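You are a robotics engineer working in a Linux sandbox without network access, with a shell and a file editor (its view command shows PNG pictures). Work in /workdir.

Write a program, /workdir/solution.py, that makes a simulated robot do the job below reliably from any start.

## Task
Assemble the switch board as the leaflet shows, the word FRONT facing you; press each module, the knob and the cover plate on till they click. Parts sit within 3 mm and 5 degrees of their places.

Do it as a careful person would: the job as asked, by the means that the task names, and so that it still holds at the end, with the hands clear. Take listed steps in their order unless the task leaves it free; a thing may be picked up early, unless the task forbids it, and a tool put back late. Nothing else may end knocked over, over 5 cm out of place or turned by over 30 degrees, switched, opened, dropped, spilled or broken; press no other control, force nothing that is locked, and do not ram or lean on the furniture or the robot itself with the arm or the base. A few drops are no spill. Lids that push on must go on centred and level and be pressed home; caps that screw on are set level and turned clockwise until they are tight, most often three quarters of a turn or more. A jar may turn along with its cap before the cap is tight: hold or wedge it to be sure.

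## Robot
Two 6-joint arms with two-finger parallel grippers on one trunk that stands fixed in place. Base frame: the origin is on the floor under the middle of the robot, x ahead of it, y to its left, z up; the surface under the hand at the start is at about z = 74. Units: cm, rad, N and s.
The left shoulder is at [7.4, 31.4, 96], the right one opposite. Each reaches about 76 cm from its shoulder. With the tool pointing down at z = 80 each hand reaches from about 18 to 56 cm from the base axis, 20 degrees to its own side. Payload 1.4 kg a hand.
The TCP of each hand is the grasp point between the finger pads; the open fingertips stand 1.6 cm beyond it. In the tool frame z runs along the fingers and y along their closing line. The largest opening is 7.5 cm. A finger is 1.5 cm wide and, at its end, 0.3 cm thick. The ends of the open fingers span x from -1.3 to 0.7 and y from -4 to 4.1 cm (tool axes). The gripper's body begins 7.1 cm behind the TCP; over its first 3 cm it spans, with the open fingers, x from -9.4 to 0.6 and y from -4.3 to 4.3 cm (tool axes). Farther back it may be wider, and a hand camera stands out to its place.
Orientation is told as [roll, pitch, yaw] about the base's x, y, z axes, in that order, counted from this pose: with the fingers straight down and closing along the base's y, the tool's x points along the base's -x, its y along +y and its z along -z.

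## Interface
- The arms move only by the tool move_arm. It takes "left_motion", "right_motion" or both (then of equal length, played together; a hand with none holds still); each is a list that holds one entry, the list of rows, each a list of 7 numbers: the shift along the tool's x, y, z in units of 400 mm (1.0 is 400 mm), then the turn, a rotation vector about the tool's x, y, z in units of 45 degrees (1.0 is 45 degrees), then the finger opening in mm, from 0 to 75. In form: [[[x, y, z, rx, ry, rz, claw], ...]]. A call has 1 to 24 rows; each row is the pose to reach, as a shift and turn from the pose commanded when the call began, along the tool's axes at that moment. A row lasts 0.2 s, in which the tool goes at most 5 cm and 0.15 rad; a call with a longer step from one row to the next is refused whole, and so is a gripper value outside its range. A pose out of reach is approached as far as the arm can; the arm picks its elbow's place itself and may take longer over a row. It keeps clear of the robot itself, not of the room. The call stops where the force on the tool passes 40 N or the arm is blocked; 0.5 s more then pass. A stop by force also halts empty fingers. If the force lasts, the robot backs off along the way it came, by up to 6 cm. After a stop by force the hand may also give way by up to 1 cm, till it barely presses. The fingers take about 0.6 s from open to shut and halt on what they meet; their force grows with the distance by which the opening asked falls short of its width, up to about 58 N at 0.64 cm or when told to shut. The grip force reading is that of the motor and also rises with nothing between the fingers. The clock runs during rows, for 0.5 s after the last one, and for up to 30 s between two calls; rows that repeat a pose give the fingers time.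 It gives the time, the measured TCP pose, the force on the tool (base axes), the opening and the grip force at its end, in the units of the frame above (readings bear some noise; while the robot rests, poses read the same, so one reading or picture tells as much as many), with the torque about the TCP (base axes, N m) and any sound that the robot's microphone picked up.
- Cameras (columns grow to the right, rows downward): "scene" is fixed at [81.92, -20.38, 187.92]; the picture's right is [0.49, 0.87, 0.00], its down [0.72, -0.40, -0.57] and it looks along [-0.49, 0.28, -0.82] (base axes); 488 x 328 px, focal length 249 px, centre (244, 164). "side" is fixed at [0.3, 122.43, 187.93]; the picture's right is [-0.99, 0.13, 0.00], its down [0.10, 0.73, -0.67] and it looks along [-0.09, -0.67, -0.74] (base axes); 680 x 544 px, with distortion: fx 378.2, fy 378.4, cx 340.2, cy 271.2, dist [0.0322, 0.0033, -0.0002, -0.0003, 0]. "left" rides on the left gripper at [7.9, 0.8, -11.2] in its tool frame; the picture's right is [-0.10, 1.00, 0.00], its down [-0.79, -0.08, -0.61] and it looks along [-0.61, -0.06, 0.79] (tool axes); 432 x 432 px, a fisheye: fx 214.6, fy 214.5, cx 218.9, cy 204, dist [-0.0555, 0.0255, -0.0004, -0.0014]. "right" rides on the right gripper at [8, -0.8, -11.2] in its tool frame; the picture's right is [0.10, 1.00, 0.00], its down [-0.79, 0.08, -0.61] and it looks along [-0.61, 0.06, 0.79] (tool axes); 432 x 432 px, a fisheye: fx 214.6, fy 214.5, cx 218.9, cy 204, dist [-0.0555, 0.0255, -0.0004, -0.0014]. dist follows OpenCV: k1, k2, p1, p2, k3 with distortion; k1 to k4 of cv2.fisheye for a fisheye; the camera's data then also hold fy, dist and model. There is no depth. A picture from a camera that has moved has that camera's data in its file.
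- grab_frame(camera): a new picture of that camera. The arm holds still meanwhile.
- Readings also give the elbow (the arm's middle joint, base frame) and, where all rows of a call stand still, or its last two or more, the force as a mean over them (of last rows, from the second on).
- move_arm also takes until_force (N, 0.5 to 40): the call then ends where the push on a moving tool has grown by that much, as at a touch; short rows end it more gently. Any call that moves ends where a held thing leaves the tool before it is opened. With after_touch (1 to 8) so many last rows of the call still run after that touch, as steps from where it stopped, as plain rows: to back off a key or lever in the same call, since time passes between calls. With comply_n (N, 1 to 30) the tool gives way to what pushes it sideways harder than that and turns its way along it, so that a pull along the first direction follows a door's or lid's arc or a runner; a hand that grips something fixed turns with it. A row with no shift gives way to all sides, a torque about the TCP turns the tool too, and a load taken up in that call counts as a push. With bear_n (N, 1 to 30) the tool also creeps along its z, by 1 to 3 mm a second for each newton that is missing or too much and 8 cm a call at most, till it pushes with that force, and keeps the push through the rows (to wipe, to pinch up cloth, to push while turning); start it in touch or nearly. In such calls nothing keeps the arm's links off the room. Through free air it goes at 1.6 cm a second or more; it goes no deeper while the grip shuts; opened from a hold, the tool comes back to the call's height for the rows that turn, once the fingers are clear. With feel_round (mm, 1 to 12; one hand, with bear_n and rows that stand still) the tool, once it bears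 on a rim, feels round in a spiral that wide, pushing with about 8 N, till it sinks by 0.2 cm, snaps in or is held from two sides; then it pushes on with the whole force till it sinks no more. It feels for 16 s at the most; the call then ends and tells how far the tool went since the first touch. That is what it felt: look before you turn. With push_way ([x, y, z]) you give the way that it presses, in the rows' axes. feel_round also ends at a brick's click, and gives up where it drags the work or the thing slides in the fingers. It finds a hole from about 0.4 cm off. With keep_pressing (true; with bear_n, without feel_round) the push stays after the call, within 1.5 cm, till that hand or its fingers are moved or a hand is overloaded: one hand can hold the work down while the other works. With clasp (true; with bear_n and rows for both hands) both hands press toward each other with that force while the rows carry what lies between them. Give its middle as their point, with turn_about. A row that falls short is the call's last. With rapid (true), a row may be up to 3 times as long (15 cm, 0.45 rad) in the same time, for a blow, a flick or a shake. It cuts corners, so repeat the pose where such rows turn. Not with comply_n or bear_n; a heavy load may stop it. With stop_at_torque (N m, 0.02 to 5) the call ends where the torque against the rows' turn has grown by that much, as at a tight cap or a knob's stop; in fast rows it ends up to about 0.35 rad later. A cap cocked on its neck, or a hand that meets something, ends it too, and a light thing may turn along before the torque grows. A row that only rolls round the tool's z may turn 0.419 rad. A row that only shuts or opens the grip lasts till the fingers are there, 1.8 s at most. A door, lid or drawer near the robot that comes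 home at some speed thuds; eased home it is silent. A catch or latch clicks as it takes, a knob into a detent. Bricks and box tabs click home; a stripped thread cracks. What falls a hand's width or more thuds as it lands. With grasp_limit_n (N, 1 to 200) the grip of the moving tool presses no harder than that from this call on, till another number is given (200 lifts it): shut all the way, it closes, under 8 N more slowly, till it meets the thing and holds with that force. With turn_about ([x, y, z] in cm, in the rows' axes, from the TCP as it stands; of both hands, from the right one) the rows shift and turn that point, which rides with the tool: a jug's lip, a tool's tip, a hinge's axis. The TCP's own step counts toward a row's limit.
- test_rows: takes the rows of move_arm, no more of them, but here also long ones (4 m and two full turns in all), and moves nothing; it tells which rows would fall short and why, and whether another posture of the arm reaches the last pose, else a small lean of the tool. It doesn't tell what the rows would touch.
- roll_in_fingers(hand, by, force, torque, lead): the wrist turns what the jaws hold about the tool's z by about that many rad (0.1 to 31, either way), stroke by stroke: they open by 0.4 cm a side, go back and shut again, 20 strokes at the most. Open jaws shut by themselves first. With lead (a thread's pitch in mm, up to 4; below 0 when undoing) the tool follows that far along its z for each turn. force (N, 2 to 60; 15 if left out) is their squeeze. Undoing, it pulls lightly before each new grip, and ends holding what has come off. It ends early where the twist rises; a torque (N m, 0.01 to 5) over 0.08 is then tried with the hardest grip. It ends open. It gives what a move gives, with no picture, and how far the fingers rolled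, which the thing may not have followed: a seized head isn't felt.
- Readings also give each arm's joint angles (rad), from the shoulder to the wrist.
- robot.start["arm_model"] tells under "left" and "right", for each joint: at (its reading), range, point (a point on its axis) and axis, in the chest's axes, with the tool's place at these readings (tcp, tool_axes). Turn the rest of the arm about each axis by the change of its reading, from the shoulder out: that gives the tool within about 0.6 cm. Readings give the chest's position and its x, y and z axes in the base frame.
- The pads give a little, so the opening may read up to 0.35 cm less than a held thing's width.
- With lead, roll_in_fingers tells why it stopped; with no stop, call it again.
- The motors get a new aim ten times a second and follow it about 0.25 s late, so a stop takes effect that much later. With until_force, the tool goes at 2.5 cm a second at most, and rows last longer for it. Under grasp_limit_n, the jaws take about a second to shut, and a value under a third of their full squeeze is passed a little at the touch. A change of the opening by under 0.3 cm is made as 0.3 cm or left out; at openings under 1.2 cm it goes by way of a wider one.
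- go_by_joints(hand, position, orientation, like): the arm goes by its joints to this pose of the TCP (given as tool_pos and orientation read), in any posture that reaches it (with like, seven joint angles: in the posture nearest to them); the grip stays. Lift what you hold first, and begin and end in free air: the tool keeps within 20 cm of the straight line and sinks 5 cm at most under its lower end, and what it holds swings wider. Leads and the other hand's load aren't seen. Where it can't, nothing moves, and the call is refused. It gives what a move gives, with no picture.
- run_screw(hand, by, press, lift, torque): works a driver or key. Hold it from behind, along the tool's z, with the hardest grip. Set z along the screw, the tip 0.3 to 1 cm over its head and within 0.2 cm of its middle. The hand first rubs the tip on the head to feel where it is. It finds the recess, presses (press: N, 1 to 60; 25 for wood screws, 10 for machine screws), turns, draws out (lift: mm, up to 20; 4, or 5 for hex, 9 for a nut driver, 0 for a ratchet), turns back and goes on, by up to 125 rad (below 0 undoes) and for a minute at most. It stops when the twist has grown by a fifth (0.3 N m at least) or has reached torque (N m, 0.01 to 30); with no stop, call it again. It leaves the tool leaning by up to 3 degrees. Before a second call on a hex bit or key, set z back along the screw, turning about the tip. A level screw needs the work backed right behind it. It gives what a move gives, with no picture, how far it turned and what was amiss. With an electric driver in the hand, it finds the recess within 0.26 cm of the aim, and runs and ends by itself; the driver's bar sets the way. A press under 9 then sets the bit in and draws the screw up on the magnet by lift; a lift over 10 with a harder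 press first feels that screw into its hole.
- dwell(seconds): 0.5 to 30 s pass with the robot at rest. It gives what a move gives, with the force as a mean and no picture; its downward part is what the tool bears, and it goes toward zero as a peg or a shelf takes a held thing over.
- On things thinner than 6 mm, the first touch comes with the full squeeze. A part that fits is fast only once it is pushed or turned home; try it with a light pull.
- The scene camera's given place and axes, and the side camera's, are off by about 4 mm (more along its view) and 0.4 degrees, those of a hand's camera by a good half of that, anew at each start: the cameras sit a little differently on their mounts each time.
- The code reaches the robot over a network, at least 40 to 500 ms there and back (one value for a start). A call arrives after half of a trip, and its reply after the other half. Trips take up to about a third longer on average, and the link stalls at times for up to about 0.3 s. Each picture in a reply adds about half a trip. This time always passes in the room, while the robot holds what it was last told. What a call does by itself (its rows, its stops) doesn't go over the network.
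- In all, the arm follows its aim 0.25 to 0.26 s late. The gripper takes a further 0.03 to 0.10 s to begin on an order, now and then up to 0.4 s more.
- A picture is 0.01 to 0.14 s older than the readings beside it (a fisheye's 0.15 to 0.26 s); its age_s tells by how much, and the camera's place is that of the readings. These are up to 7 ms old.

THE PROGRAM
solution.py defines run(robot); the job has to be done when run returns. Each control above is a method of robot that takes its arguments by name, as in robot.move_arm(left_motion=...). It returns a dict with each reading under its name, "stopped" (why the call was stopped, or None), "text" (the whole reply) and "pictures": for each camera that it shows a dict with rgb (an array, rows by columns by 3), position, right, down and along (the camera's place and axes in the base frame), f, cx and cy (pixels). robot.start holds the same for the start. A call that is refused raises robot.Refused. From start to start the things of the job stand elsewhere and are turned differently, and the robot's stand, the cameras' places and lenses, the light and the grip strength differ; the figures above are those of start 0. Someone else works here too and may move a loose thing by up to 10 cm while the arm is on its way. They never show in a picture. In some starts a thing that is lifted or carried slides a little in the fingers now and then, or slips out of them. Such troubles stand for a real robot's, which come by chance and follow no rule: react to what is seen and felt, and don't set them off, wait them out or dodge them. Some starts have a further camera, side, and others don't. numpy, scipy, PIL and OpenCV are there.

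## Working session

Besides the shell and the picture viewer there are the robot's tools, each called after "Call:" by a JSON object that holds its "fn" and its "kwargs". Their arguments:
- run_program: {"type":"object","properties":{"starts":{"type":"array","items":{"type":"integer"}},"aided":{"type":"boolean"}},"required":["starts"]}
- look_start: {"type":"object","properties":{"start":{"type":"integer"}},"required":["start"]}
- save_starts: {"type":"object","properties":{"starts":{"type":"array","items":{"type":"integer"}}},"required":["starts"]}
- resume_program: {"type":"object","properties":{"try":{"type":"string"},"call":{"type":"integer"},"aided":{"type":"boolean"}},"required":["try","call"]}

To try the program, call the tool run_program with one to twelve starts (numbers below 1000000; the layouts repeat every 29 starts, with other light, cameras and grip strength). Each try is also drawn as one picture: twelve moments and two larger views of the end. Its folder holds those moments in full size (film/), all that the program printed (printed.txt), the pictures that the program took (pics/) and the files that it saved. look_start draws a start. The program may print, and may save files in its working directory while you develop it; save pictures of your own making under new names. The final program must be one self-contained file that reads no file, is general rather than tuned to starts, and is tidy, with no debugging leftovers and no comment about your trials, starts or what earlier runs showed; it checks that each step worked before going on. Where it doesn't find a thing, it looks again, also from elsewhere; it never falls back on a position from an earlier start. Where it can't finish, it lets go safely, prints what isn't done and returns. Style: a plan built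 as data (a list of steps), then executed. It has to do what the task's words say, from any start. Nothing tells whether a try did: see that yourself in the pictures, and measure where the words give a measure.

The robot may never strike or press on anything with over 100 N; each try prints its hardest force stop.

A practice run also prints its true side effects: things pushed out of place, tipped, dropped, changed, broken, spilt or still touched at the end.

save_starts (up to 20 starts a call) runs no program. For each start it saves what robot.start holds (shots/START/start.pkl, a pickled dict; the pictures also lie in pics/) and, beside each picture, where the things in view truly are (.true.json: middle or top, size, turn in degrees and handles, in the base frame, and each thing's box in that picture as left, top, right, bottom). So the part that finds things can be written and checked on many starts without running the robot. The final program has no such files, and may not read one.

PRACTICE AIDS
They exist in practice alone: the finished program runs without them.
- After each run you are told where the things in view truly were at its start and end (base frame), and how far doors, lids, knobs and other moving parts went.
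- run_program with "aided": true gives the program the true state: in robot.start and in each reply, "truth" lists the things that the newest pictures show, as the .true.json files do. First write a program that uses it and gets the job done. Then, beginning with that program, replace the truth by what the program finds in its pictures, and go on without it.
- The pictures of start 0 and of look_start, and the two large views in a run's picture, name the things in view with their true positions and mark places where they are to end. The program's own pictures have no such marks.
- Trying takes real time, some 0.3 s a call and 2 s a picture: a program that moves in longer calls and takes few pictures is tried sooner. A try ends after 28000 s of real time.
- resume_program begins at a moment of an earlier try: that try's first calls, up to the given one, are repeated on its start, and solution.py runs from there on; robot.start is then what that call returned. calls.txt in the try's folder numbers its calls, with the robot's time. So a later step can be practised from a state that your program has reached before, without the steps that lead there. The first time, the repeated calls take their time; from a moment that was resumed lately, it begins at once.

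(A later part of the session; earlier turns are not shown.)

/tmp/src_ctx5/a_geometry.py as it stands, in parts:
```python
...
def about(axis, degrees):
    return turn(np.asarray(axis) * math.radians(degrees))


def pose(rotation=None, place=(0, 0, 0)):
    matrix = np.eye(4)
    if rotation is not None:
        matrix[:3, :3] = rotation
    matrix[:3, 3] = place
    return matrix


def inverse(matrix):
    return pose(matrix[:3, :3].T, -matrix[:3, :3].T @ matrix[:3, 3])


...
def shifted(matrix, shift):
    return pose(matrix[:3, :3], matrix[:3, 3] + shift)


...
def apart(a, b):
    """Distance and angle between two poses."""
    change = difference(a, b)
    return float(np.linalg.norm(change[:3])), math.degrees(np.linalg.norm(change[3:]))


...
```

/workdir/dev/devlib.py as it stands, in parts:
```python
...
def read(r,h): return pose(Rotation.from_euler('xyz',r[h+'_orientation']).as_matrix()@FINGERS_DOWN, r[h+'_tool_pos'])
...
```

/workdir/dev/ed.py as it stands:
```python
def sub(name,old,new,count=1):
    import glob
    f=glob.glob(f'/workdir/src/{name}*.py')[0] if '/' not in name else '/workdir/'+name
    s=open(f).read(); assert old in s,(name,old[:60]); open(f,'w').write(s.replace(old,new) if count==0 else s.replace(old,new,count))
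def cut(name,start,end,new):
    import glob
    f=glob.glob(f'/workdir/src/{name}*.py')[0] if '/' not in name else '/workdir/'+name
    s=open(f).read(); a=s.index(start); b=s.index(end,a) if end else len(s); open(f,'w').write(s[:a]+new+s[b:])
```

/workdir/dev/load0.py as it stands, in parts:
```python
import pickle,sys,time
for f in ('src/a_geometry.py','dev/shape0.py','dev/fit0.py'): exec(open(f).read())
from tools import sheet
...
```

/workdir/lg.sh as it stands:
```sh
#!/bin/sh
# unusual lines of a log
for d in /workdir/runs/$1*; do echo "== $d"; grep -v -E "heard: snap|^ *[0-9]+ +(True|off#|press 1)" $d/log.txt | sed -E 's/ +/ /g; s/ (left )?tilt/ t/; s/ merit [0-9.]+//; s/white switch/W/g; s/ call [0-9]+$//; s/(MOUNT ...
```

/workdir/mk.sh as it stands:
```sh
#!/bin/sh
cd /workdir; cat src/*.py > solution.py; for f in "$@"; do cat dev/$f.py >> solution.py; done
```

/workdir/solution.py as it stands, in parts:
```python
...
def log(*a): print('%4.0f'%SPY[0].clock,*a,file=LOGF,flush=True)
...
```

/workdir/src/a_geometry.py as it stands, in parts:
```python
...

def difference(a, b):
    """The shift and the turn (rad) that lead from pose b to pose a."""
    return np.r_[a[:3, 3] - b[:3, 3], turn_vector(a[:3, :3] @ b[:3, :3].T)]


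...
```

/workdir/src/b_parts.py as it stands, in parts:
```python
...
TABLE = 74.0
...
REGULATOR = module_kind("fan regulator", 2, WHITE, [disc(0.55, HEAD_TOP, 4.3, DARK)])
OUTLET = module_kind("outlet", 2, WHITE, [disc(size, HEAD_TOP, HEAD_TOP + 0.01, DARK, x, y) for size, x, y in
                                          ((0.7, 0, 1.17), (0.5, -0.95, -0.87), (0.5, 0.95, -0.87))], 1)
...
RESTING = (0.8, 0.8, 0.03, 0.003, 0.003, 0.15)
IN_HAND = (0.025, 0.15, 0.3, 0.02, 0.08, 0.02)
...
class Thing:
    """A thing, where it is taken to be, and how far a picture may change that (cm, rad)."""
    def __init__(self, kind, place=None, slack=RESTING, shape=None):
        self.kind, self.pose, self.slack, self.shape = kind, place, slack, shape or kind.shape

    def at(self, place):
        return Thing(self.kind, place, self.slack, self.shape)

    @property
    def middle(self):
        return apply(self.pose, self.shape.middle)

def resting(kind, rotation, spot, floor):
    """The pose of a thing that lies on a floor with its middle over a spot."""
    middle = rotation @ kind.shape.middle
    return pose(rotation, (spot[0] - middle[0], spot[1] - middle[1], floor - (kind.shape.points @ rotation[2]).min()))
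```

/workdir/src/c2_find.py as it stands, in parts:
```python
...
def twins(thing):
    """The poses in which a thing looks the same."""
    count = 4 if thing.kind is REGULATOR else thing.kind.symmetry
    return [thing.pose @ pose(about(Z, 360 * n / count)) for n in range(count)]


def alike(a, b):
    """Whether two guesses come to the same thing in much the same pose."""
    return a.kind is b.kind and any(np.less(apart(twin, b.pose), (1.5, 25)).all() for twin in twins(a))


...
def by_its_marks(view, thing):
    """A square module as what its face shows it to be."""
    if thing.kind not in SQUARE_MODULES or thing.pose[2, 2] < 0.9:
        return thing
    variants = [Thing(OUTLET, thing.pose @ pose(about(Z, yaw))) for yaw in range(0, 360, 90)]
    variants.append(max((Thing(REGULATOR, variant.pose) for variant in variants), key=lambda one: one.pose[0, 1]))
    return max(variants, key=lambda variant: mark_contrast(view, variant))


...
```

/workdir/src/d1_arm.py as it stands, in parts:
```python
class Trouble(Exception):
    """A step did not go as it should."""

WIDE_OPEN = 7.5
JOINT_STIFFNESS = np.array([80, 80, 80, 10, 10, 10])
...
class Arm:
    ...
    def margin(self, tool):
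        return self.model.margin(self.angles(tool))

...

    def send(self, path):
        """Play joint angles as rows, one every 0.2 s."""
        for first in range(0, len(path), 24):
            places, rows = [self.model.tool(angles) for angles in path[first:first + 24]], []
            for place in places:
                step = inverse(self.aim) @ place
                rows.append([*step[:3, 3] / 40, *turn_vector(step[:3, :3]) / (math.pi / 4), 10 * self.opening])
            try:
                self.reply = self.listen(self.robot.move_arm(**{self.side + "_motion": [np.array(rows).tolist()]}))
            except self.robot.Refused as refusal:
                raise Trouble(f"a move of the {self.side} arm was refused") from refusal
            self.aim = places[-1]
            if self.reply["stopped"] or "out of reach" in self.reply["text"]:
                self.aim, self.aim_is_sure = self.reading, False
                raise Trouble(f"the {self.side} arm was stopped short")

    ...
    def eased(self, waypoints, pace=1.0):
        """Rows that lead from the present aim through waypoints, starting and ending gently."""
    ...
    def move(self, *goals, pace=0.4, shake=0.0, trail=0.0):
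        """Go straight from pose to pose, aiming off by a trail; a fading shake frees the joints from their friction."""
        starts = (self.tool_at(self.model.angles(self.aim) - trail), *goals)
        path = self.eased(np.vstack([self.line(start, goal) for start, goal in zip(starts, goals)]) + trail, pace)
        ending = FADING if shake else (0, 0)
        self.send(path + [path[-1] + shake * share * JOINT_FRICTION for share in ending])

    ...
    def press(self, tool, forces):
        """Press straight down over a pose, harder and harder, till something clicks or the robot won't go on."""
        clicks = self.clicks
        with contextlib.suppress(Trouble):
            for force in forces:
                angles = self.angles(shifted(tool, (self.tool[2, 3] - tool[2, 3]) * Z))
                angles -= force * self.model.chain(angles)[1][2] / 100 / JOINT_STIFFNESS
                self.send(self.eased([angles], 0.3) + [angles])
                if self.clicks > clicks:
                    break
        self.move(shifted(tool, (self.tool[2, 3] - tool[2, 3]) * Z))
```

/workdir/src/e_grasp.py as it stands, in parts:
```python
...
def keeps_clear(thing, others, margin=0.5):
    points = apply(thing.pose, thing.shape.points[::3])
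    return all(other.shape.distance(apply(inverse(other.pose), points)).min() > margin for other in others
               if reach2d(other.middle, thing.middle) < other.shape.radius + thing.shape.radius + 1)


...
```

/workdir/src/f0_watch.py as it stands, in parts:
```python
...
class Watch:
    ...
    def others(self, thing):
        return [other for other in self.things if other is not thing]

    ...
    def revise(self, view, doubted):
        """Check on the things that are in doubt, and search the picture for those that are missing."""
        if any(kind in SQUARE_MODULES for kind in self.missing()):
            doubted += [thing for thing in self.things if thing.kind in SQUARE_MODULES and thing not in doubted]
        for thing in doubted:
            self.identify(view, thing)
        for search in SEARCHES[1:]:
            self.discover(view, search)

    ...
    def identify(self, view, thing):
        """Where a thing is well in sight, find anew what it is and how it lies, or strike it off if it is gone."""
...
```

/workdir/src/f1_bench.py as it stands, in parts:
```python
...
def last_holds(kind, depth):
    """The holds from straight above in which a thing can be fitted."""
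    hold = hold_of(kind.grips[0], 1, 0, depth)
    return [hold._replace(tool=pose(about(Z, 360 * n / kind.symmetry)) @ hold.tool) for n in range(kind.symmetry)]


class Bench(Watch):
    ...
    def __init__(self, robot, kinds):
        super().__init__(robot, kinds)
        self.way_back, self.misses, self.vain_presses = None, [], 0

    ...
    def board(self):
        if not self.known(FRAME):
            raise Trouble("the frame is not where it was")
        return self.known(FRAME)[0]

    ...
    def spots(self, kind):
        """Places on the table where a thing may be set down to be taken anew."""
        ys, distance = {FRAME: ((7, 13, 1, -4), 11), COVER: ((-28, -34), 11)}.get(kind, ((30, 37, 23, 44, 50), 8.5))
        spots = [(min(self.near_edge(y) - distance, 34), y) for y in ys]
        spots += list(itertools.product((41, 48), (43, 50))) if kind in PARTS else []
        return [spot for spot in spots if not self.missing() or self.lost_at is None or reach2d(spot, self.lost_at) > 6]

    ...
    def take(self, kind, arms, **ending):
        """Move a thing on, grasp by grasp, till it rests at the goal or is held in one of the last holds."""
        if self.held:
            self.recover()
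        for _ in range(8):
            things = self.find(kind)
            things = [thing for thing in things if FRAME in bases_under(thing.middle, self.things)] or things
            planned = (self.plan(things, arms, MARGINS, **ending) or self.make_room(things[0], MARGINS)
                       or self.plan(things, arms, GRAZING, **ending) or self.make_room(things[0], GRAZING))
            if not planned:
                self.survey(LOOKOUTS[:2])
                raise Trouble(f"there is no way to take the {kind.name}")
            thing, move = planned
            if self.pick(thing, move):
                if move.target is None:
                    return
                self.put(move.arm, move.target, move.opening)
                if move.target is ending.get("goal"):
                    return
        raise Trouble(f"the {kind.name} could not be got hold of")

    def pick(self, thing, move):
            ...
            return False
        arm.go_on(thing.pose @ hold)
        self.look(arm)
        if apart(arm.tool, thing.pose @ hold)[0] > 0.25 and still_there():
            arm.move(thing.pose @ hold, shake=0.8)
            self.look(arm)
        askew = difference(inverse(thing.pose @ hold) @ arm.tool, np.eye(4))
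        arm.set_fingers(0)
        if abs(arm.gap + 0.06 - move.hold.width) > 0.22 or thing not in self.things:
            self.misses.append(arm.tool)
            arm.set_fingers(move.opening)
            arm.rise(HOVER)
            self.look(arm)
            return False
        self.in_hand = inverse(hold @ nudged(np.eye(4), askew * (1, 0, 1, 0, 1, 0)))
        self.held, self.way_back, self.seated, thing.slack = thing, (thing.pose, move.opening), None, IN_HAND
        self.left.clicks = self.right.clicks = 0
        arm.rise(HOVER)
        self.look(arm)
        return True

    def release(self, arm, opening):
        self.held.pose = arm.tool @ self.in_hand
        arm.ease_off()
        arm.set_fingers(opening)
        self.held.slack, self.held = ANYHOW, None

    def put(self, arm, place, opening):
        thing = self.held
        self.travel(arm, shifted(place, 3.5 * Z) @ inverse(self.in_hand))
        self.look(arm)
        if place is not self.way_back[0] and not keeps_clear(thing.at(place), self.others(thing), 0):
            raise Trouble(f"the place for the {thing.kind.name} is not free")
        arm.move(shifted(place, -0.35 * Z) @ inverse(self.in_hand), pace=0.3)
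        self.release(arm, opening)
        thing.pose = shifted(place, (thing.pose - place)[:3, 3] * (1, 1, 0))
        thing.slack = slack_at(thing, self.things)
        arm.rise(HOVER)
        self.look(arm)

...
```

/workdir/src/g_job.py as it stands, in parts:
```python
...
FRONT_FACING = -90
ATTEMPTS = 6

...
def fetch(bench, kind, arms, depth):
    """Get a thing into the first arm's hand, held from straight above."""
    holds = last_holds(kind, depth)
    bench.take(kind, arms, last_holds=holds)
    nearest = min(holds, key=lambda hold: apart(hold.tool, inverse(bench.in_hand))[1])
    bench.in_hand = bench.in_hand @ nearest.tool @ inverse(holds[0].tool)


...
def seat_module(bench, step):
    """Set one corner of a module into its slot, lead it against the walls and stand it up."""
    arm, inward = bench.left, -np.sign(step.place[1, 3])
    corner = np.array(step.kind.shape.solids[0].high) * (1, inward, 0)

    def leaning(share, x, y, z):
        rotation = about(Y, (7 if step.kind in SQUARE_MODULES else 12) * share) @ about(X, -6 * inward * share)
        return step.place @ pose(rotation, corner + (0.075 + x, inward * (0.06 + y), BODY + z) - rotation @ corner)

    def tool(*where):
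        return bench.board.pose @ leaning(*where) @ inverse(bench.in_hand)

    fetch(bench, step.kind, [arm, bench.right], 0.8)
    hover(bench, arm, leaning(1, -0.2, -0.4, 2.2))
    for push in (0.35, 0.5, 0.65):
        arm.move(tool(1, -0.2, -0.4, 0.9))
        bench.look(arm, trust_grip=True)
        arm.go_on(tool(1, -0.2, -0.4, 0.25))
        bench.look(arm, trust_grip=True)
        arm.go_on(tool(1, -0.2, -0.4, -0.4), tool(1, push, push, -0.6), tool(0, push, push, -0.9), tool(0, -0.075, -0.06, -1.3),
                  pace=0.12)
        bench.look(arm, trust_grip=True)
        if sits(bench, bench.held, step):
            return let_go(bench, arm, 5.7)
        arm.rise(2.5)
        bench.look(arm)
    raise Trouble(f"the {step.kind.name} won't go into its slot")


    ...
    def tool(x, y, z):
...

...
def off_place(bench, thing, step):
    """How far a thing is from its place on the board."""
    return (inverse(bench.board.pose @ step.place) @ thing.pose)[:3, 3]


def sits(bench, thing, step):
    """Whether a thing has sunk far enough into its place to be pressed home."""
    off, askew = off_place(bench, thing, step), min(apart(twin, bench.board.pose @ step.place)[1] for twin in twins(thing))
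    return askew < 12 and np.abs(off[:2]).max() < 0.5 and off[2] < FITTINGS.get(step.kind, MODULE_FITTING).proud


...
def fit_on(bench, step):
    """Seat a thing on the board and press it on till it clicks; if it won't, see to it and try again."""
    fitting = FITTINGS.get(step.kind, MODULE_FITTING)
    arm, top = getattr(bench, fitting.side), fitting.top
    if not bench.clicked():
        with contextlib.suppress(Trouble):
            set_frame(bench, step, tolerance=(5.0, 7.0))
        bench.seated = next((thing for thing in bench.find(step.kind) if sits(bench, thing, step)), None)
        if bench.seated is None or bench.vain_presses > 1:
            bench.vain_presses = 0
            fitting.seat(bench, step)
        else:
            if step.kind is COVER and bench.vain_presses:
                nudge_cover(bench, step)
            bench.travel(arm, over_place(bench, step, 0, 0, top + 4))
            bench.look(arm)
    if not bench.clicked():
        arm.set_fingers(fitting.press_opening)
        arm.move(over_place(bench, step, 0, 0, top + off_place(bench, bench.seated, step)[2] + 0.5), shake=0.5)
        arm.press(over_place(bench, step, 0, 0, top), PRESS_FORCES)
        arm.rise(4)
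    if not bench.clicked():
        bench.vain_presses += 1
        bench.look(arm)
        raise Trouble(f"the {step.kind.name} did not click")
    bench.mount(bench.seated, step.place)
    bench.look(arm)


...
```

```bash
cd /workdir && grep -n "turned(" src/*.py; python3 - <<'E'
exec(open('/workdir/dev/ed.py').read())
sub('a_geometry','''def difference(a, b):''','''def spun(matrix, count):
    """A pose at even steps of a full turn about its own z."""
    return [matrix @ pose(about(Z, 360 * n / count)) for n in range(count)]


def difference(a, b):''')
sub('b_parts','''shape or kind.shape

''','''shape or kind.shape
        self.crosswise = 0.0

    def suspect(self, evidence):
        """Take in evidence that this is the regulator, which looks square but isn't, lying across its pose."""
        self.crosswise += evidence * (self.kind is REGULATOR)

''')
cut('c2_find','    count = 4 if thing.kind is REGULATOR','\n\n\ndef alike','    return spun(thing.pose, 4 if thing.kind is REGULATOR else thing.kind.symmetry)')
sub('c2_find','''[Thing(OUTLET, thing.pose @ pose(about(Z, yaw))) for yaw in range(0, 360, 90)]''','''[Thing(OUTLET, place) for place in spun(thing.pose, 4)]''')
sub('f0_watch','''        for thing in doubted:
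            self.identify(view, thing)
''','''        for thing in self.others(self.held):
            if thing.crosswise > 0:
                thing.pose, thing.crosswise = spun(thing.pose, 4)[1], -thing.crosswise
        for thing in doubted:
            self.identify(view, thing)
''')
sub('f1_bench','''        if abs(arm.gap + 0.06 - move.hold.width) > 0.22 or thing not in self.things:
            self.misses.append(arm.tool)
            arm.set_fingers''','''        missed = abs(arm.gap + PAD_GIVE - move.hold.width) > 0.22 or thing not in self.things
        if missed:
            self.misses.append(arm.tool)
        elif thing.slack is RESTING:
            thing.suspect(np.abs(hold[:3, 1]) @ (X - Y) * (arm.gap + PAD_GIVE - np.mean(2 * thing.shape.bounds[1, :2])))
        if missed or thing.crosswise > 0:
            arm.set_fingers''')
sub('d1_arm','WIDE_OPEN = 7.5','WIDE_OPEN, PAD_GIVE = 7.5, 0.085')
sub('f1_bench','''[hold._replace(tool=pose(about(Z, 360 * n / kind.symmetry)) @ hold.tool) for n in range(kind.symmetry)]''','''[hold._replace(tool=rotation @ hold.tool) for rotation in spun(pose(), kind.symmetry)]''')
sub('g_job','''    bench.in_hand = bench.in_hand @ nearest.tool @ inverse(holds[0].tool)
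''','''    spin = nearest.tool @ inverse(holds[0].tool)
    bench.in_hand, bench.origin = bench.in_hand @ spin, bench.origin @ spin
''')
sub('f1_bench','self.way_back, self.misses, self.vain_presses = None, [], 0','self.origin, self.opening, self.misses, self.vain_presses = None, None, [], 0')
sub('f1_bench','''        self.held, self.way_back, self.seated, thing.slack = thing, (thing.pose, move.opening), None, IN_HAND
''','''        self.held, self.origin, self.opening, self.seated, thing.slack = thing, thing.pose, move.opening, None, IN_HAND
''')
sub('f1_bench','self.put(move.arm, move.target, move.opening)','self.put(move.arm, move.target)')
sub('f1_bench','def put(self, arm, place, opening):','def put(self, arm, place):')
sub('f1_bench','place is not self.way_back[0]','place is not self.origin')
sub('f1_bench','''pace=0.3)
        self.release(arm, opening)''','''pace=0.3)
        self.release(arm, self.opening)''')
cut('f1_bench','''        if self.held:
            self.put(arm, *self.way_back)''','','''        if self.held:
            level = self.origin[:3, :3]
            places = [resting(self.held.kind, about(Z, yaw) @ level, spot, TABLE)
                      for spot in self.spots(self.held.kind) for yaw in range(0, 360, 45)]
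            places = [self.origin, *(place for place in places if keeps_clear(self.held.at(place), self.others(self.held)))]
            self.put(arm, max(places, key=lambda place: min(0.04, *(
                arm.margin(shifted(place, height * Z) @ inverse(self.in_hand)) for height in (-0.35, 3.5)))))
''')
sub('g_job','''    raise Trouble(f"the {step.kind.name} won't go into its slot")''','''    bench.held.suspect(MISFIT)
    raise Trouble(f"the {step.kind.name} won't go into its slot")''')
sub('g_job','''        bench.vain_presses += 1
''','''        bench.vain_presses += 1
        bench.seated.suspect(MISFIT)
''')
sub('g_job','ATTEMPTS = 6','ATTEMPTS, MISFIT = 6, 0.04')
sub('g_job','''    off, askew = off_place(bench, thing, step), min(apart(twin, bench.board.pose @ step.place)[1] for twin in twins(thing))
''','''    off = off_place(bench, thing, step)
    askew = min(apart(place, bench.board.pose @ step.place)[1] for place in spun(thing.pose, thing.kind.symmetry))
''')
sub('d1_arm','''    def send(self, path):
        """Play joint angles as rows, one every 0.2 s."""''','''    def send(self, path, give=4.0):
        """Play joint angles as rows, one every 0.2 s; the hand has to end within some give of the last."""''')
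sub('d1_arm','''"out of reach" in self.reply["text"]:''','''"out of reach" in self.reply["text"] or apart(self.reading, self.aim)[0] > give:''')
sub('d1_arm','''                self.send(self.eased([angles], 0.3) + [angles])
                if self.clicks > clicks:
                    break
        self.move(shifted(tool, (self.tool[2, 3] - tool[2, 3]) * Z))''','''                self.send(self.eased([angles], 0.3) + [angles], give=math.inf)
                if self.clicks > clicks or self.tool[2, 3] < tool[2, 3] - 1.5:
                    break
        with contextlib.suppress(Trouble):
            self.move(shifted(tool, (self.tool[2, 3] - tool[2, 3]) * Z))''')
E
grep -n "way_back" src/*.py dev/*.py
```

```text
src/a_geometry.py:62:def turned(matrix, rotation, pivot):
src/d0_kinematics.py:33:            moved = moved @ turned(np.eye(4), turn(axis * change), point)
```

```bash
cd /workdir && cat > dev/x4.py <<'E'

_sus=Thing.suspect
def _s(t,e):
    if t.kind is REGULATOR:
        if e!=MISFIT and BLIND[0]>0: BLIND[0]-=1; e=-0.01
        log('suspect %.3f -> %.3f'%(e,t.crosswise+e))
    _sus(t,e)
BLIND=[2]
Thing.suspect=_s
E
grep -E "pick\? fan" runs/033_start21[235]/log.txt | grep -E "#(61|80) " | cut -c1-200; echo "033_start212 60 5-5 0:0:-9" > dev/which; ./mk.sh spy resume x3 x4; python3 -c "exec(open('/workdir/solution.py').read())"
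```

```text
runs/033_start212/log.txt: 370 pick? fan regulator [65.3 35.9 76.6] up [0. 0. 1.] left tilt -40 w 4.44 open 6.6 merit 12.1 [34. 30.] #61 call 192
runs/033_start213/log.txt: 494 pick? fan regulator [58.8 27.8 76.6] up [-0.  0.  1.] left tilt -20 w 4.44 open 6.6 merit 12.5 [31.14 30.  ] #80 call 238
runs/033_start215/log.txt: 468 pick? fan regulator [61.8 30.9 76.6] up [0. 0. 1.] left tilt -20 w 4.44 open 6.6 merit 12.1 [32.1 30. ] #80 call 246
```

Call:
{"fn": "resume_program", "kwargs": {"try": "033_start212", "call": 192}}

```text
start 212: the program ran to its end; ended at 548 s after 100 calls; force stops 0; side effects: none; picture: runs/034_start212/film.png
truly, at the start (base frame, cm): switch board frame middle [55.2, 1.0, 76.0], turned -86.0 degrees; white switch module middle [57.2, 28.5, 76.1], turned -89.0 degrees; white switch module middle [48.8, 34.3, 76.1], turned -89.0 degrees; black blank module middle [47.1, 22.7, 75.4], turned 172.0 degrees; white switch module middle [58.7, 17.8, 75.5], turned -105.0 degrees; fan regulator module middle [65.1, 36.1, 76.5], turned -159.0 degrees; green pilot light module middle [50.5, 15.0, 75.4], turned 79.0 degrees; red switch module middle [57.3, 22.5, 76.1], turned -89.0 degrees; three-pin outlet module middle [65.4, 25.2, 76.0], turned -89.0 degrees; white switch module middle [48.6, 28.9, 75.5], turned -60.0 degrees; black blank module middle [57.0, 34.5, 76.0], turned -89.0 degrees; round fan knob middle [65.6, 16.7, 75.2], turned -89.0 degrees; brown cover plate middle [57.5, -24.2, 76.6], turned -92.0 degrees; module tray middle [57.2, 25.5, 74.7], turned -89.0 degrees; cover tray middle [57.5, -24.2, 75.1], turned -92.0 degrees
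truly, at the end (base frame, cm): switch board frame middle [31.1, 6.9, 76.0], turned -92.0 degrees; white switch module middle [35.0, 10.1, 77.6], turned 88.0 degrees; white switch module middle [35.0, 12.4, 77.6], turned 88.0 degrees; black blank module middle [47.1, 22.7, 75.4], turned 172.0 degrees; white switch module middle [58.7, 17.8, 75.5], turned -105.0 degrees; fan regulator module middle [34.8, 2.3, 78.0], turned 89.0 degrees; green pilot light module middle [50.5, 15.0, 75.4], turned 79.0 degrees; red switch module middle [57.3, 22.5, 76.1], turned -89.0 degrees; three-pin outlet module middle [65.4, 25.2, 76.0], turned -89.0 degrees; white switch module middle [34.8, 5.6, 77.6], turned 88.0 degrees; black blank module middle [35.0, 7.9, 77.5], turned -91.0 degrees; round fan knob middle [65.6, 16.7, 75.2], turned -89.0 degrees; brown cover plate middle [57.5, -24.2, 76.6], turned -92.0 degrees; module tray middle [57.2, 25.5, 74.7], turned -89.0 degrees; cover tray middle [57.5, -24.2, 75.1], turned -92.0 degrees; yellow t-shirt middle [45.4, 76.7, 76.8], its own corners (two of the hem, then the upper outer ends) [[43.1, 71.6, 74.1], [37.6, 81.8, 74.2], [37.2, 81.1, 74.2], [50.1, 74.3, 74.1]], the middle of its top edge [51.2, 81.5, 74.5], 19% lying open
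```

```bash
cd /workdir && cut -c1-170 runs/034_start212/log.txt | sed -E 's/ +/ /g'; ./mk.sh spy
```

```text
 0 pick? fan regulator [65.3 35.9 76.6] up [0. 0. 1.] left tilt -40 w 4.44 open 6.6 merit 12.1 [34. 30.] #0 call 0
 390 suspect -0.010 -> -0.010
 392 True 4.41 [-0.05 0.01 -0.03 -0.09 -0.05 0.36]
 406 pick? fan regulator [34. 30.3 76.2] up [ 0. -0. 1.] left tilt 0 w 4.5 open 6.7 merit 6.3 last #7 call 20
 420 suspect -0.010 -> -0.020
 423 True 4.37 [ 0.09 0. -0.12 0.19 -2.16 0.04]
 442 off#14 [ 0.25 -0. 1.87 0.91 0.19 -0.52]
 456 off#18 [ 0.25 0.02 1.87 1.75 1.14 -0.3 ]
 470 off#22 [ 0.24 0.02 1.87 1.13 0.32 -0.07]
 472 suspect 0.040 -> 0.020
 472 TROUBLE the fan regulator won't go into its slot
 472 RECOVER #24 call 60
 491 pick? fan regulator [34.1 30.1 76.2] up [-0. -0. 1.] left tilt -0 w 4.5 open 6.7 merit 6.3 last #26 call 69
 503 suspect -0.025 -> -0.045
 506 True 4.41 [-0.06 0.02 -0.07 0.03 -0.07 0.05]
 521 off#33 [ 0.04 0.04 0.66 0.5 0.77 -0.26]
 527 off#33 [ 0.02 0.08 0.67 0.54 0.73 -0.3 ]
 536 call 95 None ['heard: snap'] [0.0, 0.0, 20.6]
 538 press 1 3 [ 0.19 -0.25 -0.21 0.3 0.45 -0.05]
 540 MOUNT fan regulator [ 0.02 0.08 0.67 0.54 0.73 -0.3 ] board [ 31.34 6.47 -91.1 ] #34 call 97
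 540 RESULT None
```

Call:
{"fn": "run_program", "kwargs": {"starts": [241,242,244,203,216,217,218,219]}}

```text
start 241: the program ran to its end; ended at 1587 s after 835 calls; force stops 0; side effects: none; picture: runs/035_start241/film.png
truly, at the start (base frame, cm): switch board frame middle [55.2, 1.0, 76.0], turned -86.0 degrees; white switch module middle [57.2, 28.5, 76.1], turned -89.0 degrees; white switch module middle [48.8, 34.3, 76.1], turned -89.0 degrees; black blank module middle [47.1, 22.7, 75.4], turned 172.0 degrees; white switch module middle [58.7, 17.8, 75.5], turned -105.0 degrees; fan regulator module middle [65.1, 36.1, 76.5], turned -159.0 degrees; green pilot light module middle [50.5, 15.0, 75.4], turned 79.0 degrees; red switch module middle [57.3, 22.5, 76.1], turned -89.0 degrees; three-pin outlet module middle [65.4, 25.2, 76.0], turned -89.0 degrees; white switch module middle [48.6, 28.9, 75.5], turned -60.0 degrees; black blank module middle [57.0, 34.5, 76.0], turned -89.0 degrees; round fan knob middle [65.6, 16.7, 75.2], turned -89.0 degrees; brown cover plate middle [57.5, -24.2, 76.6], turned -92.0 degrees; yellow t-shirt middle [45.4, 76.7, 76.8], its own corners (two of the hem, then the upper outer ends) [[43.1, 71.6, 74.1], [37.6, 81.8, 74.2], [37.2, 81.1, 74.2], [50.1, 74.3, 74.1]], the middle of its top edge [51.2, 81.5, 74.5], 19% lying open; cover tray middle [57.5, -24.2, 75.1], turned -92.0 degrees
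truly, at the end (base frame, cm): switch board frame middle [31.6, 7.5, 76.0], turned -93.0 degrees; white switch module middle [35.6, 10.6, 77.6], turned 87.0 degrees; white switch module middle [35.7, 12.9, 77.6], turned 87.0 degrees; black blank module middle [27.5, 2.1, 77.5], turned 87.0 degrees; white switch module middle [27.6, 4.3, 77.5], turned 87.0 degrees; fan regulator module middle [35.2, 2.8, 78.0], turned 87.0 degrees; green pilot light module middle [28.1, 13.3, 77.5], turned 87.0 degrees; red switch module middle [27.9, 11.0, 77.6], turned 87.0 degrees; three-pin outlet module middle [27.8, 7.7, 77.5], turned -93.0 degrees; white switch module middle [35.4, 6.1, 77.6], turned 87.0 degrees; black blank module middle [35.5, 8.4, 77.5], turned -92.0 degrees; round fan knob middle [35.2, 2.8, 80.0], turned 164.0 degrees; brown cover plate middle [31.6, 7.5, 78.4], turned 87.0 degrees; module tray middle [57.2, 25.5, 74.7], turned -89.0 degrees; yellow t-shirt middle [45.4, 76.7, 76.8], its own corners (two of the hem, then the upper outer ends) [[43.1, 71.6, 74.1], [37.6, 81.8, 74.2], [37.2, 81.1, 74.2], [50.1, 74.3, 74.1]], the middle of its top edge [51.2, 81.5, 74.5], 19% lying open; cover tray middle [57.6, -24.2, 75.1], turned -91.0 degrees
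The switch board is assembled.

start 242: the program ran to its end; ended at 1114 s after 604 calls; force stops 0; side effects: none; picture: runs/035_start242/film.png
truly, at the start (base frame, cm): switch board frame middle [56.7, -4.5, 76.0], turned -166.0 degrees; white switch module middle [52.4, 24.2, 76.1], turned -86.0 degrees; white switch module middle [43.9, 31.7, 75.5], turned -90.0 degrees; black blank module middle [44.6, 17.6, 76.0], turned -86.0 degrees; white switch module middle [53.2, 12.2, 76.1], turned -86.0 degrees; fan regulator module middle [58.5, 28.3, 76.5], turned -160.0 degrees; green pilot light module middle [47.1, 10.6, 75.4], turned 49.0 degrees; red switch module middle [52.8, 18.2, 76.1], turned -86.0 degrees; three-pin outlet module middle [60.8, 21.2, 76.0], turned -86.0 degrees; white switch module middle [45.3, 22.0, 75.5], turned -96.0 degrees; black blank module middle [52.0, 30.1, 76.0], turned -86.0 degrees; round fan knob middle [59.8, 11.9, 75.2], turned 74.0 degrees; brown cover plate middle [52.7, -30.8, 76.6], turned -85.0 degrees; module tray middle [52.6, 21.2, 74.7], turned -86.0 degrees; cover tray middle [52.7, -30.8, 75.1], turned -85.0 degrees
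truly, at the end (base frame, cm): switch board frame middle [31.1, 6.2, 76.0], turned -90.0 degrees; white switch module middle [34.9, 11.8, 77.6], turned -90.0 degrees; white switch module middle [34.9, 5.0, 77.5], turned 90.0 degrees; black blank module middle [34.9, 7.3, 77.5], turned 90.0 degrees; white switch module middle [27.2, 2.8, 77.5], turned -90.0 degrees; fan regulator module middle [34.9, 1.7, 78.0], turned 90.0 degrees; green pilot light module middle [27.2, 11.8, 77.5], turned 90.0 degrees; red switch module middle [27.2, 9.6, 77.5], turned -90.0 degrees; three-pin outlet module middle [27.2, 6.2, 77.5], turned -90.0 degrees; white switch module middle [34.9, 9.5, 77.6], turned 90.0 degrees; black blank module middle [27.2, 0.6, 77.5], turned 90.0 degrees; round fan knob middle [34.9, 1.7, 80.0], turned 164.0 degrees; brown cover plate middle [31.1, 6.2, 78.4], turned -90.0 degrees; cover tray middle [52.7, -30.8, 75.1], turned -85.0 degrees; yellow t-shirt middle [40.4, 71.7, 76.8], its own corners (two of the hem, then the upper outer ends) [[38.1, 66.6, 74.1], [32.6, 76.8, 74.2], [32.2, 76.1, 74.2], [45.1, 69.3, 74.1]], the middle of its top edge [46.2, 76.5, 74.5], 19% lying open; module tray middle [52.6, 21.2, 74.7], turned -86.0 degrees
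The switch board is assembled.

start 244: the program ran to its end; ended at 1356 s after 722 calls; force stops 0; side effects: none; picture: runs/035_start244/film.png
truly, at the start (base frame, cm): switch board frame middle [52.6, -2.8, 76.0], turned -90.0 degrees; white switch module middle [52.8, 24.8, 76.1], turned -90.0 degrees; white switch module middle [42.7, 30.9, 75.5], turned -6.0 degrees; black blank module middle [34.2, 34.6, 75.0], turned -136.0 degrees; white switch module middle [45.9, 18.2, 75.5], turned 56.0 degrees; fan regulator module middle [61.6, 30.9, 76.5], turned -157.0 degrees; green pilot light module middle [44.6, 12.8, 76.0], turned -90.0 degrees; red switch module middle [54.1, 17.5, 75.5], turned -38.0 degrees; three-pin outlet module middle [62.3, 23.6, 76.0], turned 101.0 degrees; white switch module middle [43.1, 24.0, 75.5], turned 127.0 degrees; black blank module middle [54.9, 33.0, 75.4], turned 80.0 degrees; round fan knob middle [62.5, 15.2, 75.2], turned 24.0 degrees; brown cover plate middle [52.2, -27.7, 76.6], turned -90.0 degrees; module tray middle [52.8, 21.8, 74.7], turned -90.0 degrees; cover tray middle [52.2, -27.7, 75.1], turned -90.0 degrees
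truly, at the end (base frame, cm): switch board frame middle [30.9, 6.7, 76.0], turned -91.0 degrees; white switch module middle [34.7, 12.3, 77.6], turned -91.0 degrees; white switch module middle [34.7, 5.5, 77.6], turned 90.0 degrees; black blank module middle [34.7, 7.8, 77.5], turned 89.0 degrees; white switch module middle [34.7, 10.0, 77.6], turned 89.0 degrees; fan regulator module middle [34.7, 2.1, 78.0], turned 90.0 degrees; green pilot light module middle [27.0, 12.3, 77.5], turned -90.0 degrees; red switch module middle [27.0, 10.1, 77.6], turned 89.0 degrees; three-pin outlet module middle [27.0, 6.7, 77.5], turned -91.0 degrees; white switch module middle [26.9, 3.3, 77.6], turned 89.0 degrees; black blank module middle [26.9, 1.1, 77.5], turned 89.0 degrees; round fan knob middle [34.7, 2.1, 80.0], turned -82.0 degrees; brown cover plate middle [30.9, 6.7, 78.4], turned -90.0 degrees; yellow t-shirt middle [40.4, 71.7, 76.8], its own corners (two of the hem, then the upper outer ends) [[38.1, 66.6, 74.1], [32.6, 76.8, 74.2], [32.2, 76.1, 74.2], [45.1, 69.3, 74.1]], the middle of its top edge [46.2, 76.5, 74.5], 19% lying open; cover tray middle [52.2, -27.7, 75.1], turned -90.0 degrees; module tray middle [52.8, 21.8, 74.7], turned -90.0 degrees
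The switch board is assembled.

start 203: the program ran to its end; ended at 1269 s after 664 calls; force stops 0; side effects: none; picture: runs/035_start203/film.png
truly, at the start (base frame, cm): switch board frame middle [55.9, 6.1, 76.0], turned -7.0 degrees; white switch module middle [52.8, 34.8, 76.1], turned -90.0 degrees; white switch module middle [31.5, 44.0, 75.1], turned 68.0 degrees; black blank module middle [44.6, 28.8, 76.0], turned -90.0 degrees; white switch module middle [50.8, 21.5, 75.5], turned 45.0 degrees; fan regulator module middle [61.4, 41.2, 76.5], turned 147.0 degrees; green pilot light module middle [44.6, 22.8, 76.0], turned -90.0 degrees; red switch module middle [52.8, 28.8, 76.1], turned -90.0 degrees; three-pin outlet module middle [61.0, 31.3, 76.0], turned -90.0 degrees; white switch module middle [44.6, 34.8, 76.1], turned -90.0 degrees; black blank module middle [52.8, 40.8, 76.0], turned -90.0 degrees; round fan knob middle [59.5, 20.3, 75.2], turned 59.0 degrees; brown cover plate middle [52.3, -20.5, 76.6], turned -95.0 degrees; cover tray middle [52.3, -20.5, 75.1], turned -95.0 degrees; yellow t-shirt middle [40.4, 81.7, 76.8], its own corners (two of the hem, then the upper outer ends) [[38.1, 76.6, 74.1], [32.6, 86.8, 74.2], [32.2, 86.1, 74.2], [45.1, 79.3, 74.1]], the middle of its top edge [46.2, 86.5, 74.5], 19% lying open; module tray middle [52.8, 31.8, 74.7], turned -90.0 degrees
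truly, at the end (base frame, cm): switch board frame middle [31.1, 7.5, 76.0], turned -92.0 degrees; white switch module middle [35.0, 10.8, 77.6], turned 88.0 degrees; white switch module middle [34.9, 6.3, 77.5], turned 88.0 degrees; black blank module middle [35.0, 8.5, 77.4], turned 88.0 degrees; white switch module middle [27.1, 4.3, 77.5], turned 88.0 degrees; fan regulator module middle [34.8, 2.9, 78.0], turned -92.0 degrees; green pilot light module middle [27.4, 13.3, 77.4], turned 87.0 degrees; red switch module middle [27.3, 11.1, 77.5], turned 88.0 degrees; three-pin outlet module middle [27.3, 7.7, 77.5], turned -92.0 degrees; white switch module middle [35.1, 13.0, 77.6], turned 88.0 degrees; black blank module middle [27.0, 2.1, 77.5], turned -92.0 degrees; round fan knob middle [34.8, 2.9, 80.0], turned -96.0 degrees; brown cover plate middle [31.1, 7.5, 78.4], turned -92.0 degrees; module tray middle [52.8, 31.8, 74.7], turned -90.0 degrees; cover tray middle [52.3, -20.5, 75.1], turned -95.0 degrees; yellow t-shirt middle [40.4, 81.7, 76.8], its own corners (two of the hem, then the upper outer ends) [[38.1, 76.6, 74.1], [32.6, 86.8, 74.2], [32.2, 86.1, 74.2], [45.1, 79.3, 74.1]], the middle of its top edge [46.2, 86.5, 74.5], 19% lying open
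The switch board is assembled.

start 216: the program ran to its end; ended at 1279 s after 611 calls; force stops 0; side effects: none; picture: runs/035_start216/film.png
truly, at the start (base frame, cm): switch board frame middle [46.9, -7.0, 76.0], turned -95.0 degrees; white switch module middle [53.0, 26.7, 76.1], turned -90.0 degrees; white switch module middle [44.8, 32.6, 76.1], turned -90.0 degrees; black blank module middle [43.1, 22.0, 75.4], turned 163.0 degrees; white switch module middle [53.1, 14.7, 76.1], turned -90.0 degrees; fan regulator module middle [60.7, 29.0, 76.5], turned -1.0 degrees; green pilot light module middle [44.9, 14.6, 76.0], turned -90.0 degrees; red switch module middle [53.1, 20.7, 76.1], turned -90.0 degrees; three-pin outlet module middle [61.7, 21.5, 76.0], turned -63.0 degrees; white switch module middle [44.8, 26.6, 76.1], turned -90.0 degrees; black blank module middle [51.0, 33.8, 75.4], turned 146.0 degrees; round fan knob middle [61.3, 14.7, 75.2], turned -90.0 degrees; brown cover plate middle [53.1, -31.4, 76.6], turned -94.0 degrees; yellow t-shirt middle [40.4, 71.7, 76.8], its own corners (two of the hem, then the upper outer ends) [[38.1, 66.6, 74.1], [32.6, 76.8, 74.2], [32.2, 76.1, 74.2], [45.1, 69.3, 74.1]], the middle of its top edge [46.2, 76.5, 74.5], 19% lying open; cover tray middle [53.1, -31.4, 75.1], turned -94.0 degrees; module tray middle [53.1, 23.7, 74.7], turned -90.0 degrees
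truly, at the end (base frame, cm): switch board frame middle [31.1, 7.3, 76.0], turned -91.0 degrees; white switch module middle [35.1, 12.8, 77.6], turned 88.0 degrees; white switch module middle [27.2, 4.0, 77.5], turned 89.0 degrees; black blank module middle [35.0, 8.3, 77.4], turned 89.0 degrees; white switch module middle [35.0, 6.1, 77.5], turned 89.0 degrees; fan regulator module middle [34.9, 2.7, 78.0], turned -91.0 degrees; green pilot light module middle [27.3, 13.0, 77.4], turned -91.0 degrees; red switch module middle [27.4, 10.7, 77.6], turned 88.0 degrees; three-pin outlet module middle [27.3, 7.4, 77.5], turned -91.0 degrees; white switch module middle [35.0, 10.6, 77.6], turned 89.0 degrees; black blank module middle [27.2, 1.7, 77.5], turned 89.0 degrees; round fan knob middle [34.9, 2.7, 80.0], turned 168.0 degrees; brown cover plate middle [31.1, 7.3, 78.4], turned -90.0 degrees; cover tray middle [53.1, -31.4, 75.1], turned -94.0 degrees; yellow t-shirt middle [40.4, 71.7, 76.8], its own corners (two of the hem, then the upper outer ends) [[38.1, 66.6, 74.1], [32.6, 76.8, 74.2], [32.2, 76.1, 74.2], [45.1, 69.3, 74.1]], the middle of its top edge [46.2, 76.5, 74.5], 19% lying open; module tray middle [53.1, 23.7, 74.7], turned -90.0 degrees
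The switch board is assembled.

start 217: the program ran to its end; ended at 1343 s after 695 calls; force stops 0; side effects: none; picture: runs/035_start217/film.png
truly, at the start (base frame, cm): switch board frame middle [53.1, -0.3, 76.0], turned -69.0 degrees; white switch module middle [50.8, 29.3, 75.5], turned 45.0 degrees; white switch module middle [39.9, 42.4, 75.1], turned -87.0 degrees; black blank module middle [44.6, 23.8, 76.0], turned -90.0 degrees; white switch module middle [54.9, 16.0, 75.5], turned -65.0 degrees; fan regulator module middle [59.8, 31.8, 76.5], turned 170.0 degrees; green pilot light module middle [44.5, 19.3, 75.4], turned 90.0 degrees; red switch module middle [44.4, 35.3, 75.5], turned -19.0 degrees; three-pin outlet module middle [62.1, 24.1, 76.0], turned -155.0 degrees; white switch module middle [44.6, 29.8, 76.1], turned -90.0 degrees; black blank module middle [59.9, 37.4, 75.4], turned 96.0 degrees; round fan knob middle [61.5, 15.1, 75.2], turned -25.0 degrees; brown cover plate middle [51.8, -27.1, 76.6], turned -88.0 degrees; yellow t-shirt middle [40.4, 76.7, 76.8], its own corners (two of the hem, then the upper outer ends) [[38.1, 71.6, 74.1], [32.6, 81.8, 74.2], [32.2, 81.1, 74.2], [45.1, 74.3, 74.1]], the middle of its top edge [46.2, 81.5, 74.5], 19% lying open; cover tray middle [51.8, -27.1, 75.1], turned -88.0 degrees; module tray middle [52.8, 26.8, 74.7], turned -90.0 degrees
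truly, at the end (base frame, cm): switch board frame middle [30.6, 6.6, 76.0], turned -88.0 degrees; white switch module middle [34.4, 5.6, 77.6], turned 92.0 degrees; white switch module middle [26.9, 3.1, 77.6], turned 92.0 degrees; black blank module middle [34.4, 7.9, 77.5], turned 92.0 degrees; white switch module middle [34.2, 12.4, 77.6], turned 92.0 degrees; fan regulator module middle [34.6, 2.2, 78.0], turned 92.0 degrees; green pilot light module middle [26.5, 12.1, 77.5], turned 92.0 degrees; red switch module middle [26.6, 9.8, 77.6], turned 92.0 degrees; three-pin outlet module middle [26.8, 6.5, 77.5], turned -88.0 degrees; white switch module middle [34.3, 10.1, 77.6], turned 92.0 degrees; black blank module middle [26.9, 0.9, 77.5], turned 91.0 degrees; round fan knob middle [34.6, 2.2, 80.0], turned -77.0 degrees; brown cover plate middle [30.6, 6.6, 78.4], turned -88.0 degrees; cover tray middle [51.8, -27.1, 75.1], turned -88.0 degrees; module tray middle [53.5, 26.3, 74.7], turned -75.0 degrees; yellow t-shirt middle [40.4, 76.7, 76.8], its own corners (two of the hem, then the upper outer ends) [[38.1, 71.6, 74.1], [32.6, 81.8, 74.2], [32.2, 81.1, 74.2], [45.1, 74.3, 74.1]], the middle of its top edge [46.2, 81.5, 74.5], 19% lying open
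The switch board is assembled.

start 218: the program ran to its end; ended at 1235 s after 625 calls; force stops 0; side effects: none; picture: runs/035_start218/film.png
truly, at the start (base frame, cm): switch board frame middle [56.0, 4.6, 76.0], turned 15.0 degrees; white switch module middle [54.6, 36.3, 75.5], turned -95.0 degrees; white switch module middle [52.6, 47.4, 75.1], turned -84.0 degrees; black blank module middle [44.6, 28.8, 76.0], turned -90.0 degrees; white switch module middle [55.4, 21.8, 75.5], turned 11.0 degrees; fan regulator module middle [61.4, 41.6, 76.5], turned -69.0 degrees; green pilot light module middle [43.4, 21.7, 75.4], turned 78.0 degrees; red switch module middle [52.8, 28.8, 76.1], turned -90.0 degrees; three-pin outlet module middle [61.0, 31.3, 76.0], turned -90.0 degrees; white switch module middle [44.7, 38.2, 75.5], turned 79.0 degrees; black blank module middle [52.8, 40.8, 76.0], turned -90.0 degrees; round fan knob middle [61.0, 22.8, 75.2], turned -90.0 degrees; brown cover plate middle [53.3, -21.8, 76.6], turned -91.0 degrees; cover tray middle [53.3, -21.8, 75.1], turned -91.0 degrees; yellow t-shirt middle [40.4, 81.7, 76.8], its own corners (two of the hem, then the upper outer ends) [[38.1, 76.6, 74.1], [32.6, 86.8, 74.2], [32.2, 86.1, 74.2], [45.1, 79.3, 74.1]], the middle of its top edge [46.2, 86.5, 74.5], 19% lying open
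truly, at the end (base frame, cm): switch board frame middle [31.4, 7.0, 76.0], turned -92.0 degrees; white switch module middle [35.3, 10.2, 77.5], turned 88.0 degrees; white switch module middle [35.4, 12.5, 77.5], turned 88.0 degrees; black blank module middle [35.2, 8.0, 77.4], turned 87.0 degrees; white switch module middle [27.4, 3.8, 77.5], turned 88.0 degrees; fan regulator module middle [35.0, 2.4, 78.0], turned 88.0 degrees; green pilot light module middle [27.7, 12.8, 77.4], turned 88.0 degrees; red switch module middle [27.6, 10.5, 77.5], turned -92.0 degrees; three-pin outlet module middle [27.5, 7.1, 77.5], turned -92.0 degrees; white switch module middle [35.1, 5.7, 77.5], turned 88.0 degrees; black blank module middle [27.3, 1.5, 77.5], turned -92.0 degrees; round fan knob middle [35.0, 2.4, 80.0], turned 166.0 degrees; brown cover plate middle [31.4, 7.0, 78.4], turned -92.0 degrees; module tray middle [52.8, 31.8, 74.7], turned -90.0 degrees; cover tray middle [53.3, -21.8, 75.1], turned -91.0 degrees; yellow t-shirt middle [40.4, 81.7, 76.8], its own corners (two of the hem, then the upper outer ends) [[38.1, 76.6, 74.1], [32.6, 86.8, 74.2], [32.2, 86.1, 74.2], [45.1, 79.3, 74.1]], the middle of its top edge [46.2, 86.5, 74.5], 19% lying open
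The switch board is assembled.

start 219: the program ran to its end; ended at 1468 s after 790 calls; force stops 0; side effects: none; picture: runs/035_start219/film.png
truly, at the start (base frame, cm): switch board frame middle [51.0, -2.6, 76.0], turned 1.0 degrees; white switch module middle [57.8, 24.8, 76.1], turned -90.0 degrees; white switch module middle [47.9, 29.8, 75.5], turned -98.0 degrees; black blank module middle [49.6, 18.8, 76.0], turned -90.0 degrees; white switch module middle [56.5, 10.7, 75.5], turned 83.0 degrees; fan regulator module middle [56.7, 19.5, 76.5], turned -176.0 degrees; green pilot light module middle [48.2, 10.4, 75.4], turned -87.0 degrees; red switch module middle [55.6, 40.1, 75.1], turned 67.0 degrees; three-pin outlet module middle [64.4, 23.3, 76.0], turned -169.0 degrees; white switch module middle [49.6, 24.8, 76.1], turned -90.0 degrees; black blank module middle [54.9, 30.2, 75.4], turned -27.0 degrees; round fan knob middle [65.8, 17.5, 75.2], turned 20.0 degrees; brown cover plate middle [58.2, -32.6, 76.6], turned -86.0 degrees; yellow t-shirt middle [45.4, 71.7, 76.8], its own corners (two of the hem, then the upper outer ends) [[43.1, 66.6, 74.1], [37.6, 76.8, 74.2], [37.2, 76.1, 74.2], [50.1, 69.3, 74.1]], the middle of its top edge [51.2, 76.5, 74.5], 19% lying open; cover tray middle [58.2, -32.6, 75.1], turned -86.0 degrees
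truly, at the end (base frame, cm): switch board frame middle [31.1, 6.6, 76.0], turned -91.0 degrees; white switch module middle [34.9, 5.4, 77.6], turned 89.0 degrees; white switch module middle [35.0, 9.9, 77.6], turned 89.0 degrees; black blank module middle [34.9, 7.6, 77.5], turned -91.0 degrees; white switch module middle [27.1, 3.3, 77.6], turned 89.0 degrees; fan regulator module middle [34.9, 2.0, 78.0], turned 89.0 degrees; green pilot light module middle [27.3, 12.3, 77.4], turned 89.0 degrees; red switch module middle [27.2, 10.0, 77.6], turned 89.0 degrees; three-pin outlet module middle [27.2, 6.6, 77.5], turned -91.0 degrees; white switch module middle [35.0, 12.1, 77.5], turned -91.0 degrees; black blank module middle [27.1, 1.0, 77.5], turned 89.0 degrees; round fan knob middle [34.9, 2.0, 80.0], turned -85.0 degrees; brown cover plate middle [31.1, 6.6, 78.4], turned -91.0 degrees; yellow t-shirt middle [45.4, 71.7, 76.8], its own corners (two of the hem, then the upper outer ends) [[43.1, 66.6, 74.1], [37.6, 76.8, 74.2], [37.2, 76.1, 74.2], [50.1, 69.3, 74.1]], the middle of its top edge [51.2, 76.5, 74.5], 19% lying open; cover tray middle [58.2, -32.6, 75.1], turned -86.0 degrees; module tray middle [57.7, 21.7, 74.7], turned -90.0 degrees
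The switch board is assembled.
```

```bash
cd /workdir; ./lg.sh 035 'TROUBLE|fallen|call|False|END' 170; grep -c False runs/035*/log.txt
```

```text
== /workdir/runs/035_start203
 421 False 6.61 
 942 TROUBLE the W won't go into its slot
1269 END cpu 68
== /workdir/runs/035_start216
 435 False 6.62 
1178 TROUBLE the cover won't go over the modules
1278 END cpu 58
== /workdir/runs/035_start217
 474 False 5.8 
1165 False 4.92 
1343 END cpu 74
== /workdir/runs/035_start218
 807 call 413 stopped in row 11 (left hand): the held thing left the tool; the commanded pose is now the measured one ['stopped in row 11 (left hand): the held thing left
 807 TROUBLE the left arm was stopped short
 807 TROUBLE the outlet slipped out of the fingers
 820 False 6.67 
1235 END cpu 69
== /workdir/runs/035_start219
 362 False 6.64 
1240 call 685 stopped in row 5 (right hand): the arm was blocked (hand on something outside); the commanded pose is now the measured one ['stopped in row 5 (right hand): 
1240 TROUBLE the right arm was stopped short
1244 TROUBLE the cover did not click
1348 call 728 stopped in row 4 (right hand): the arm was blocked (hand on something outside); the commanded pose is now the measured one ['stopped in row 4 (right hand): 
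1348 TROUBLE the right arm was stopped short
1352 TROUBLE the cover did not click
1468 END cpu 89
== /workdir/runs/035_start241
 409 False 6.6 
1261 call 674 stopped in row 4 (right hand): the arm was blocked (hand on something outside); the commanded pose is now the measured one ['stopped in row 4 (right hand): 
1261 TROUBLE the right arm was stopped short
1265 TROUBLE the cover did not click
1372 call 717 stopped in row 4 (right hand): the arm was blocked (hand on something outside); the commanded pose is now the measured one ['stopped in row 4 (right hand): 
1372 TROUBLE the right arm was stopped short
1376 TROUBLE the cover did not click
1401 False 3.0 
1422 False 3.52 
1445 False 4.64 
1471 False 3.8 
1490 False 3.28 
1509 False 3.0 
1532 False 3.52 
1553 False 3.0 
1553 TROUBLE the cover could not be got hold of
1587 END cpu 83
== /workdir/runs/035_start242
 439 False 6.59 
1114 END cpu 58
== /workdir/runs/035_start244
 492 False 6.61 
1356 END cpu 72
runs/035_start203/log.txt:1
runs/035_start216/log.txt:1
runs/035_start217/log.txt:2
runs/035_start218/log.txt:1
runs/035_start219/log.txt:1
runs/035_start241/log.txt:9
runs/035_start242/log.txt:1
runs/035_start244/log.txt:1
```

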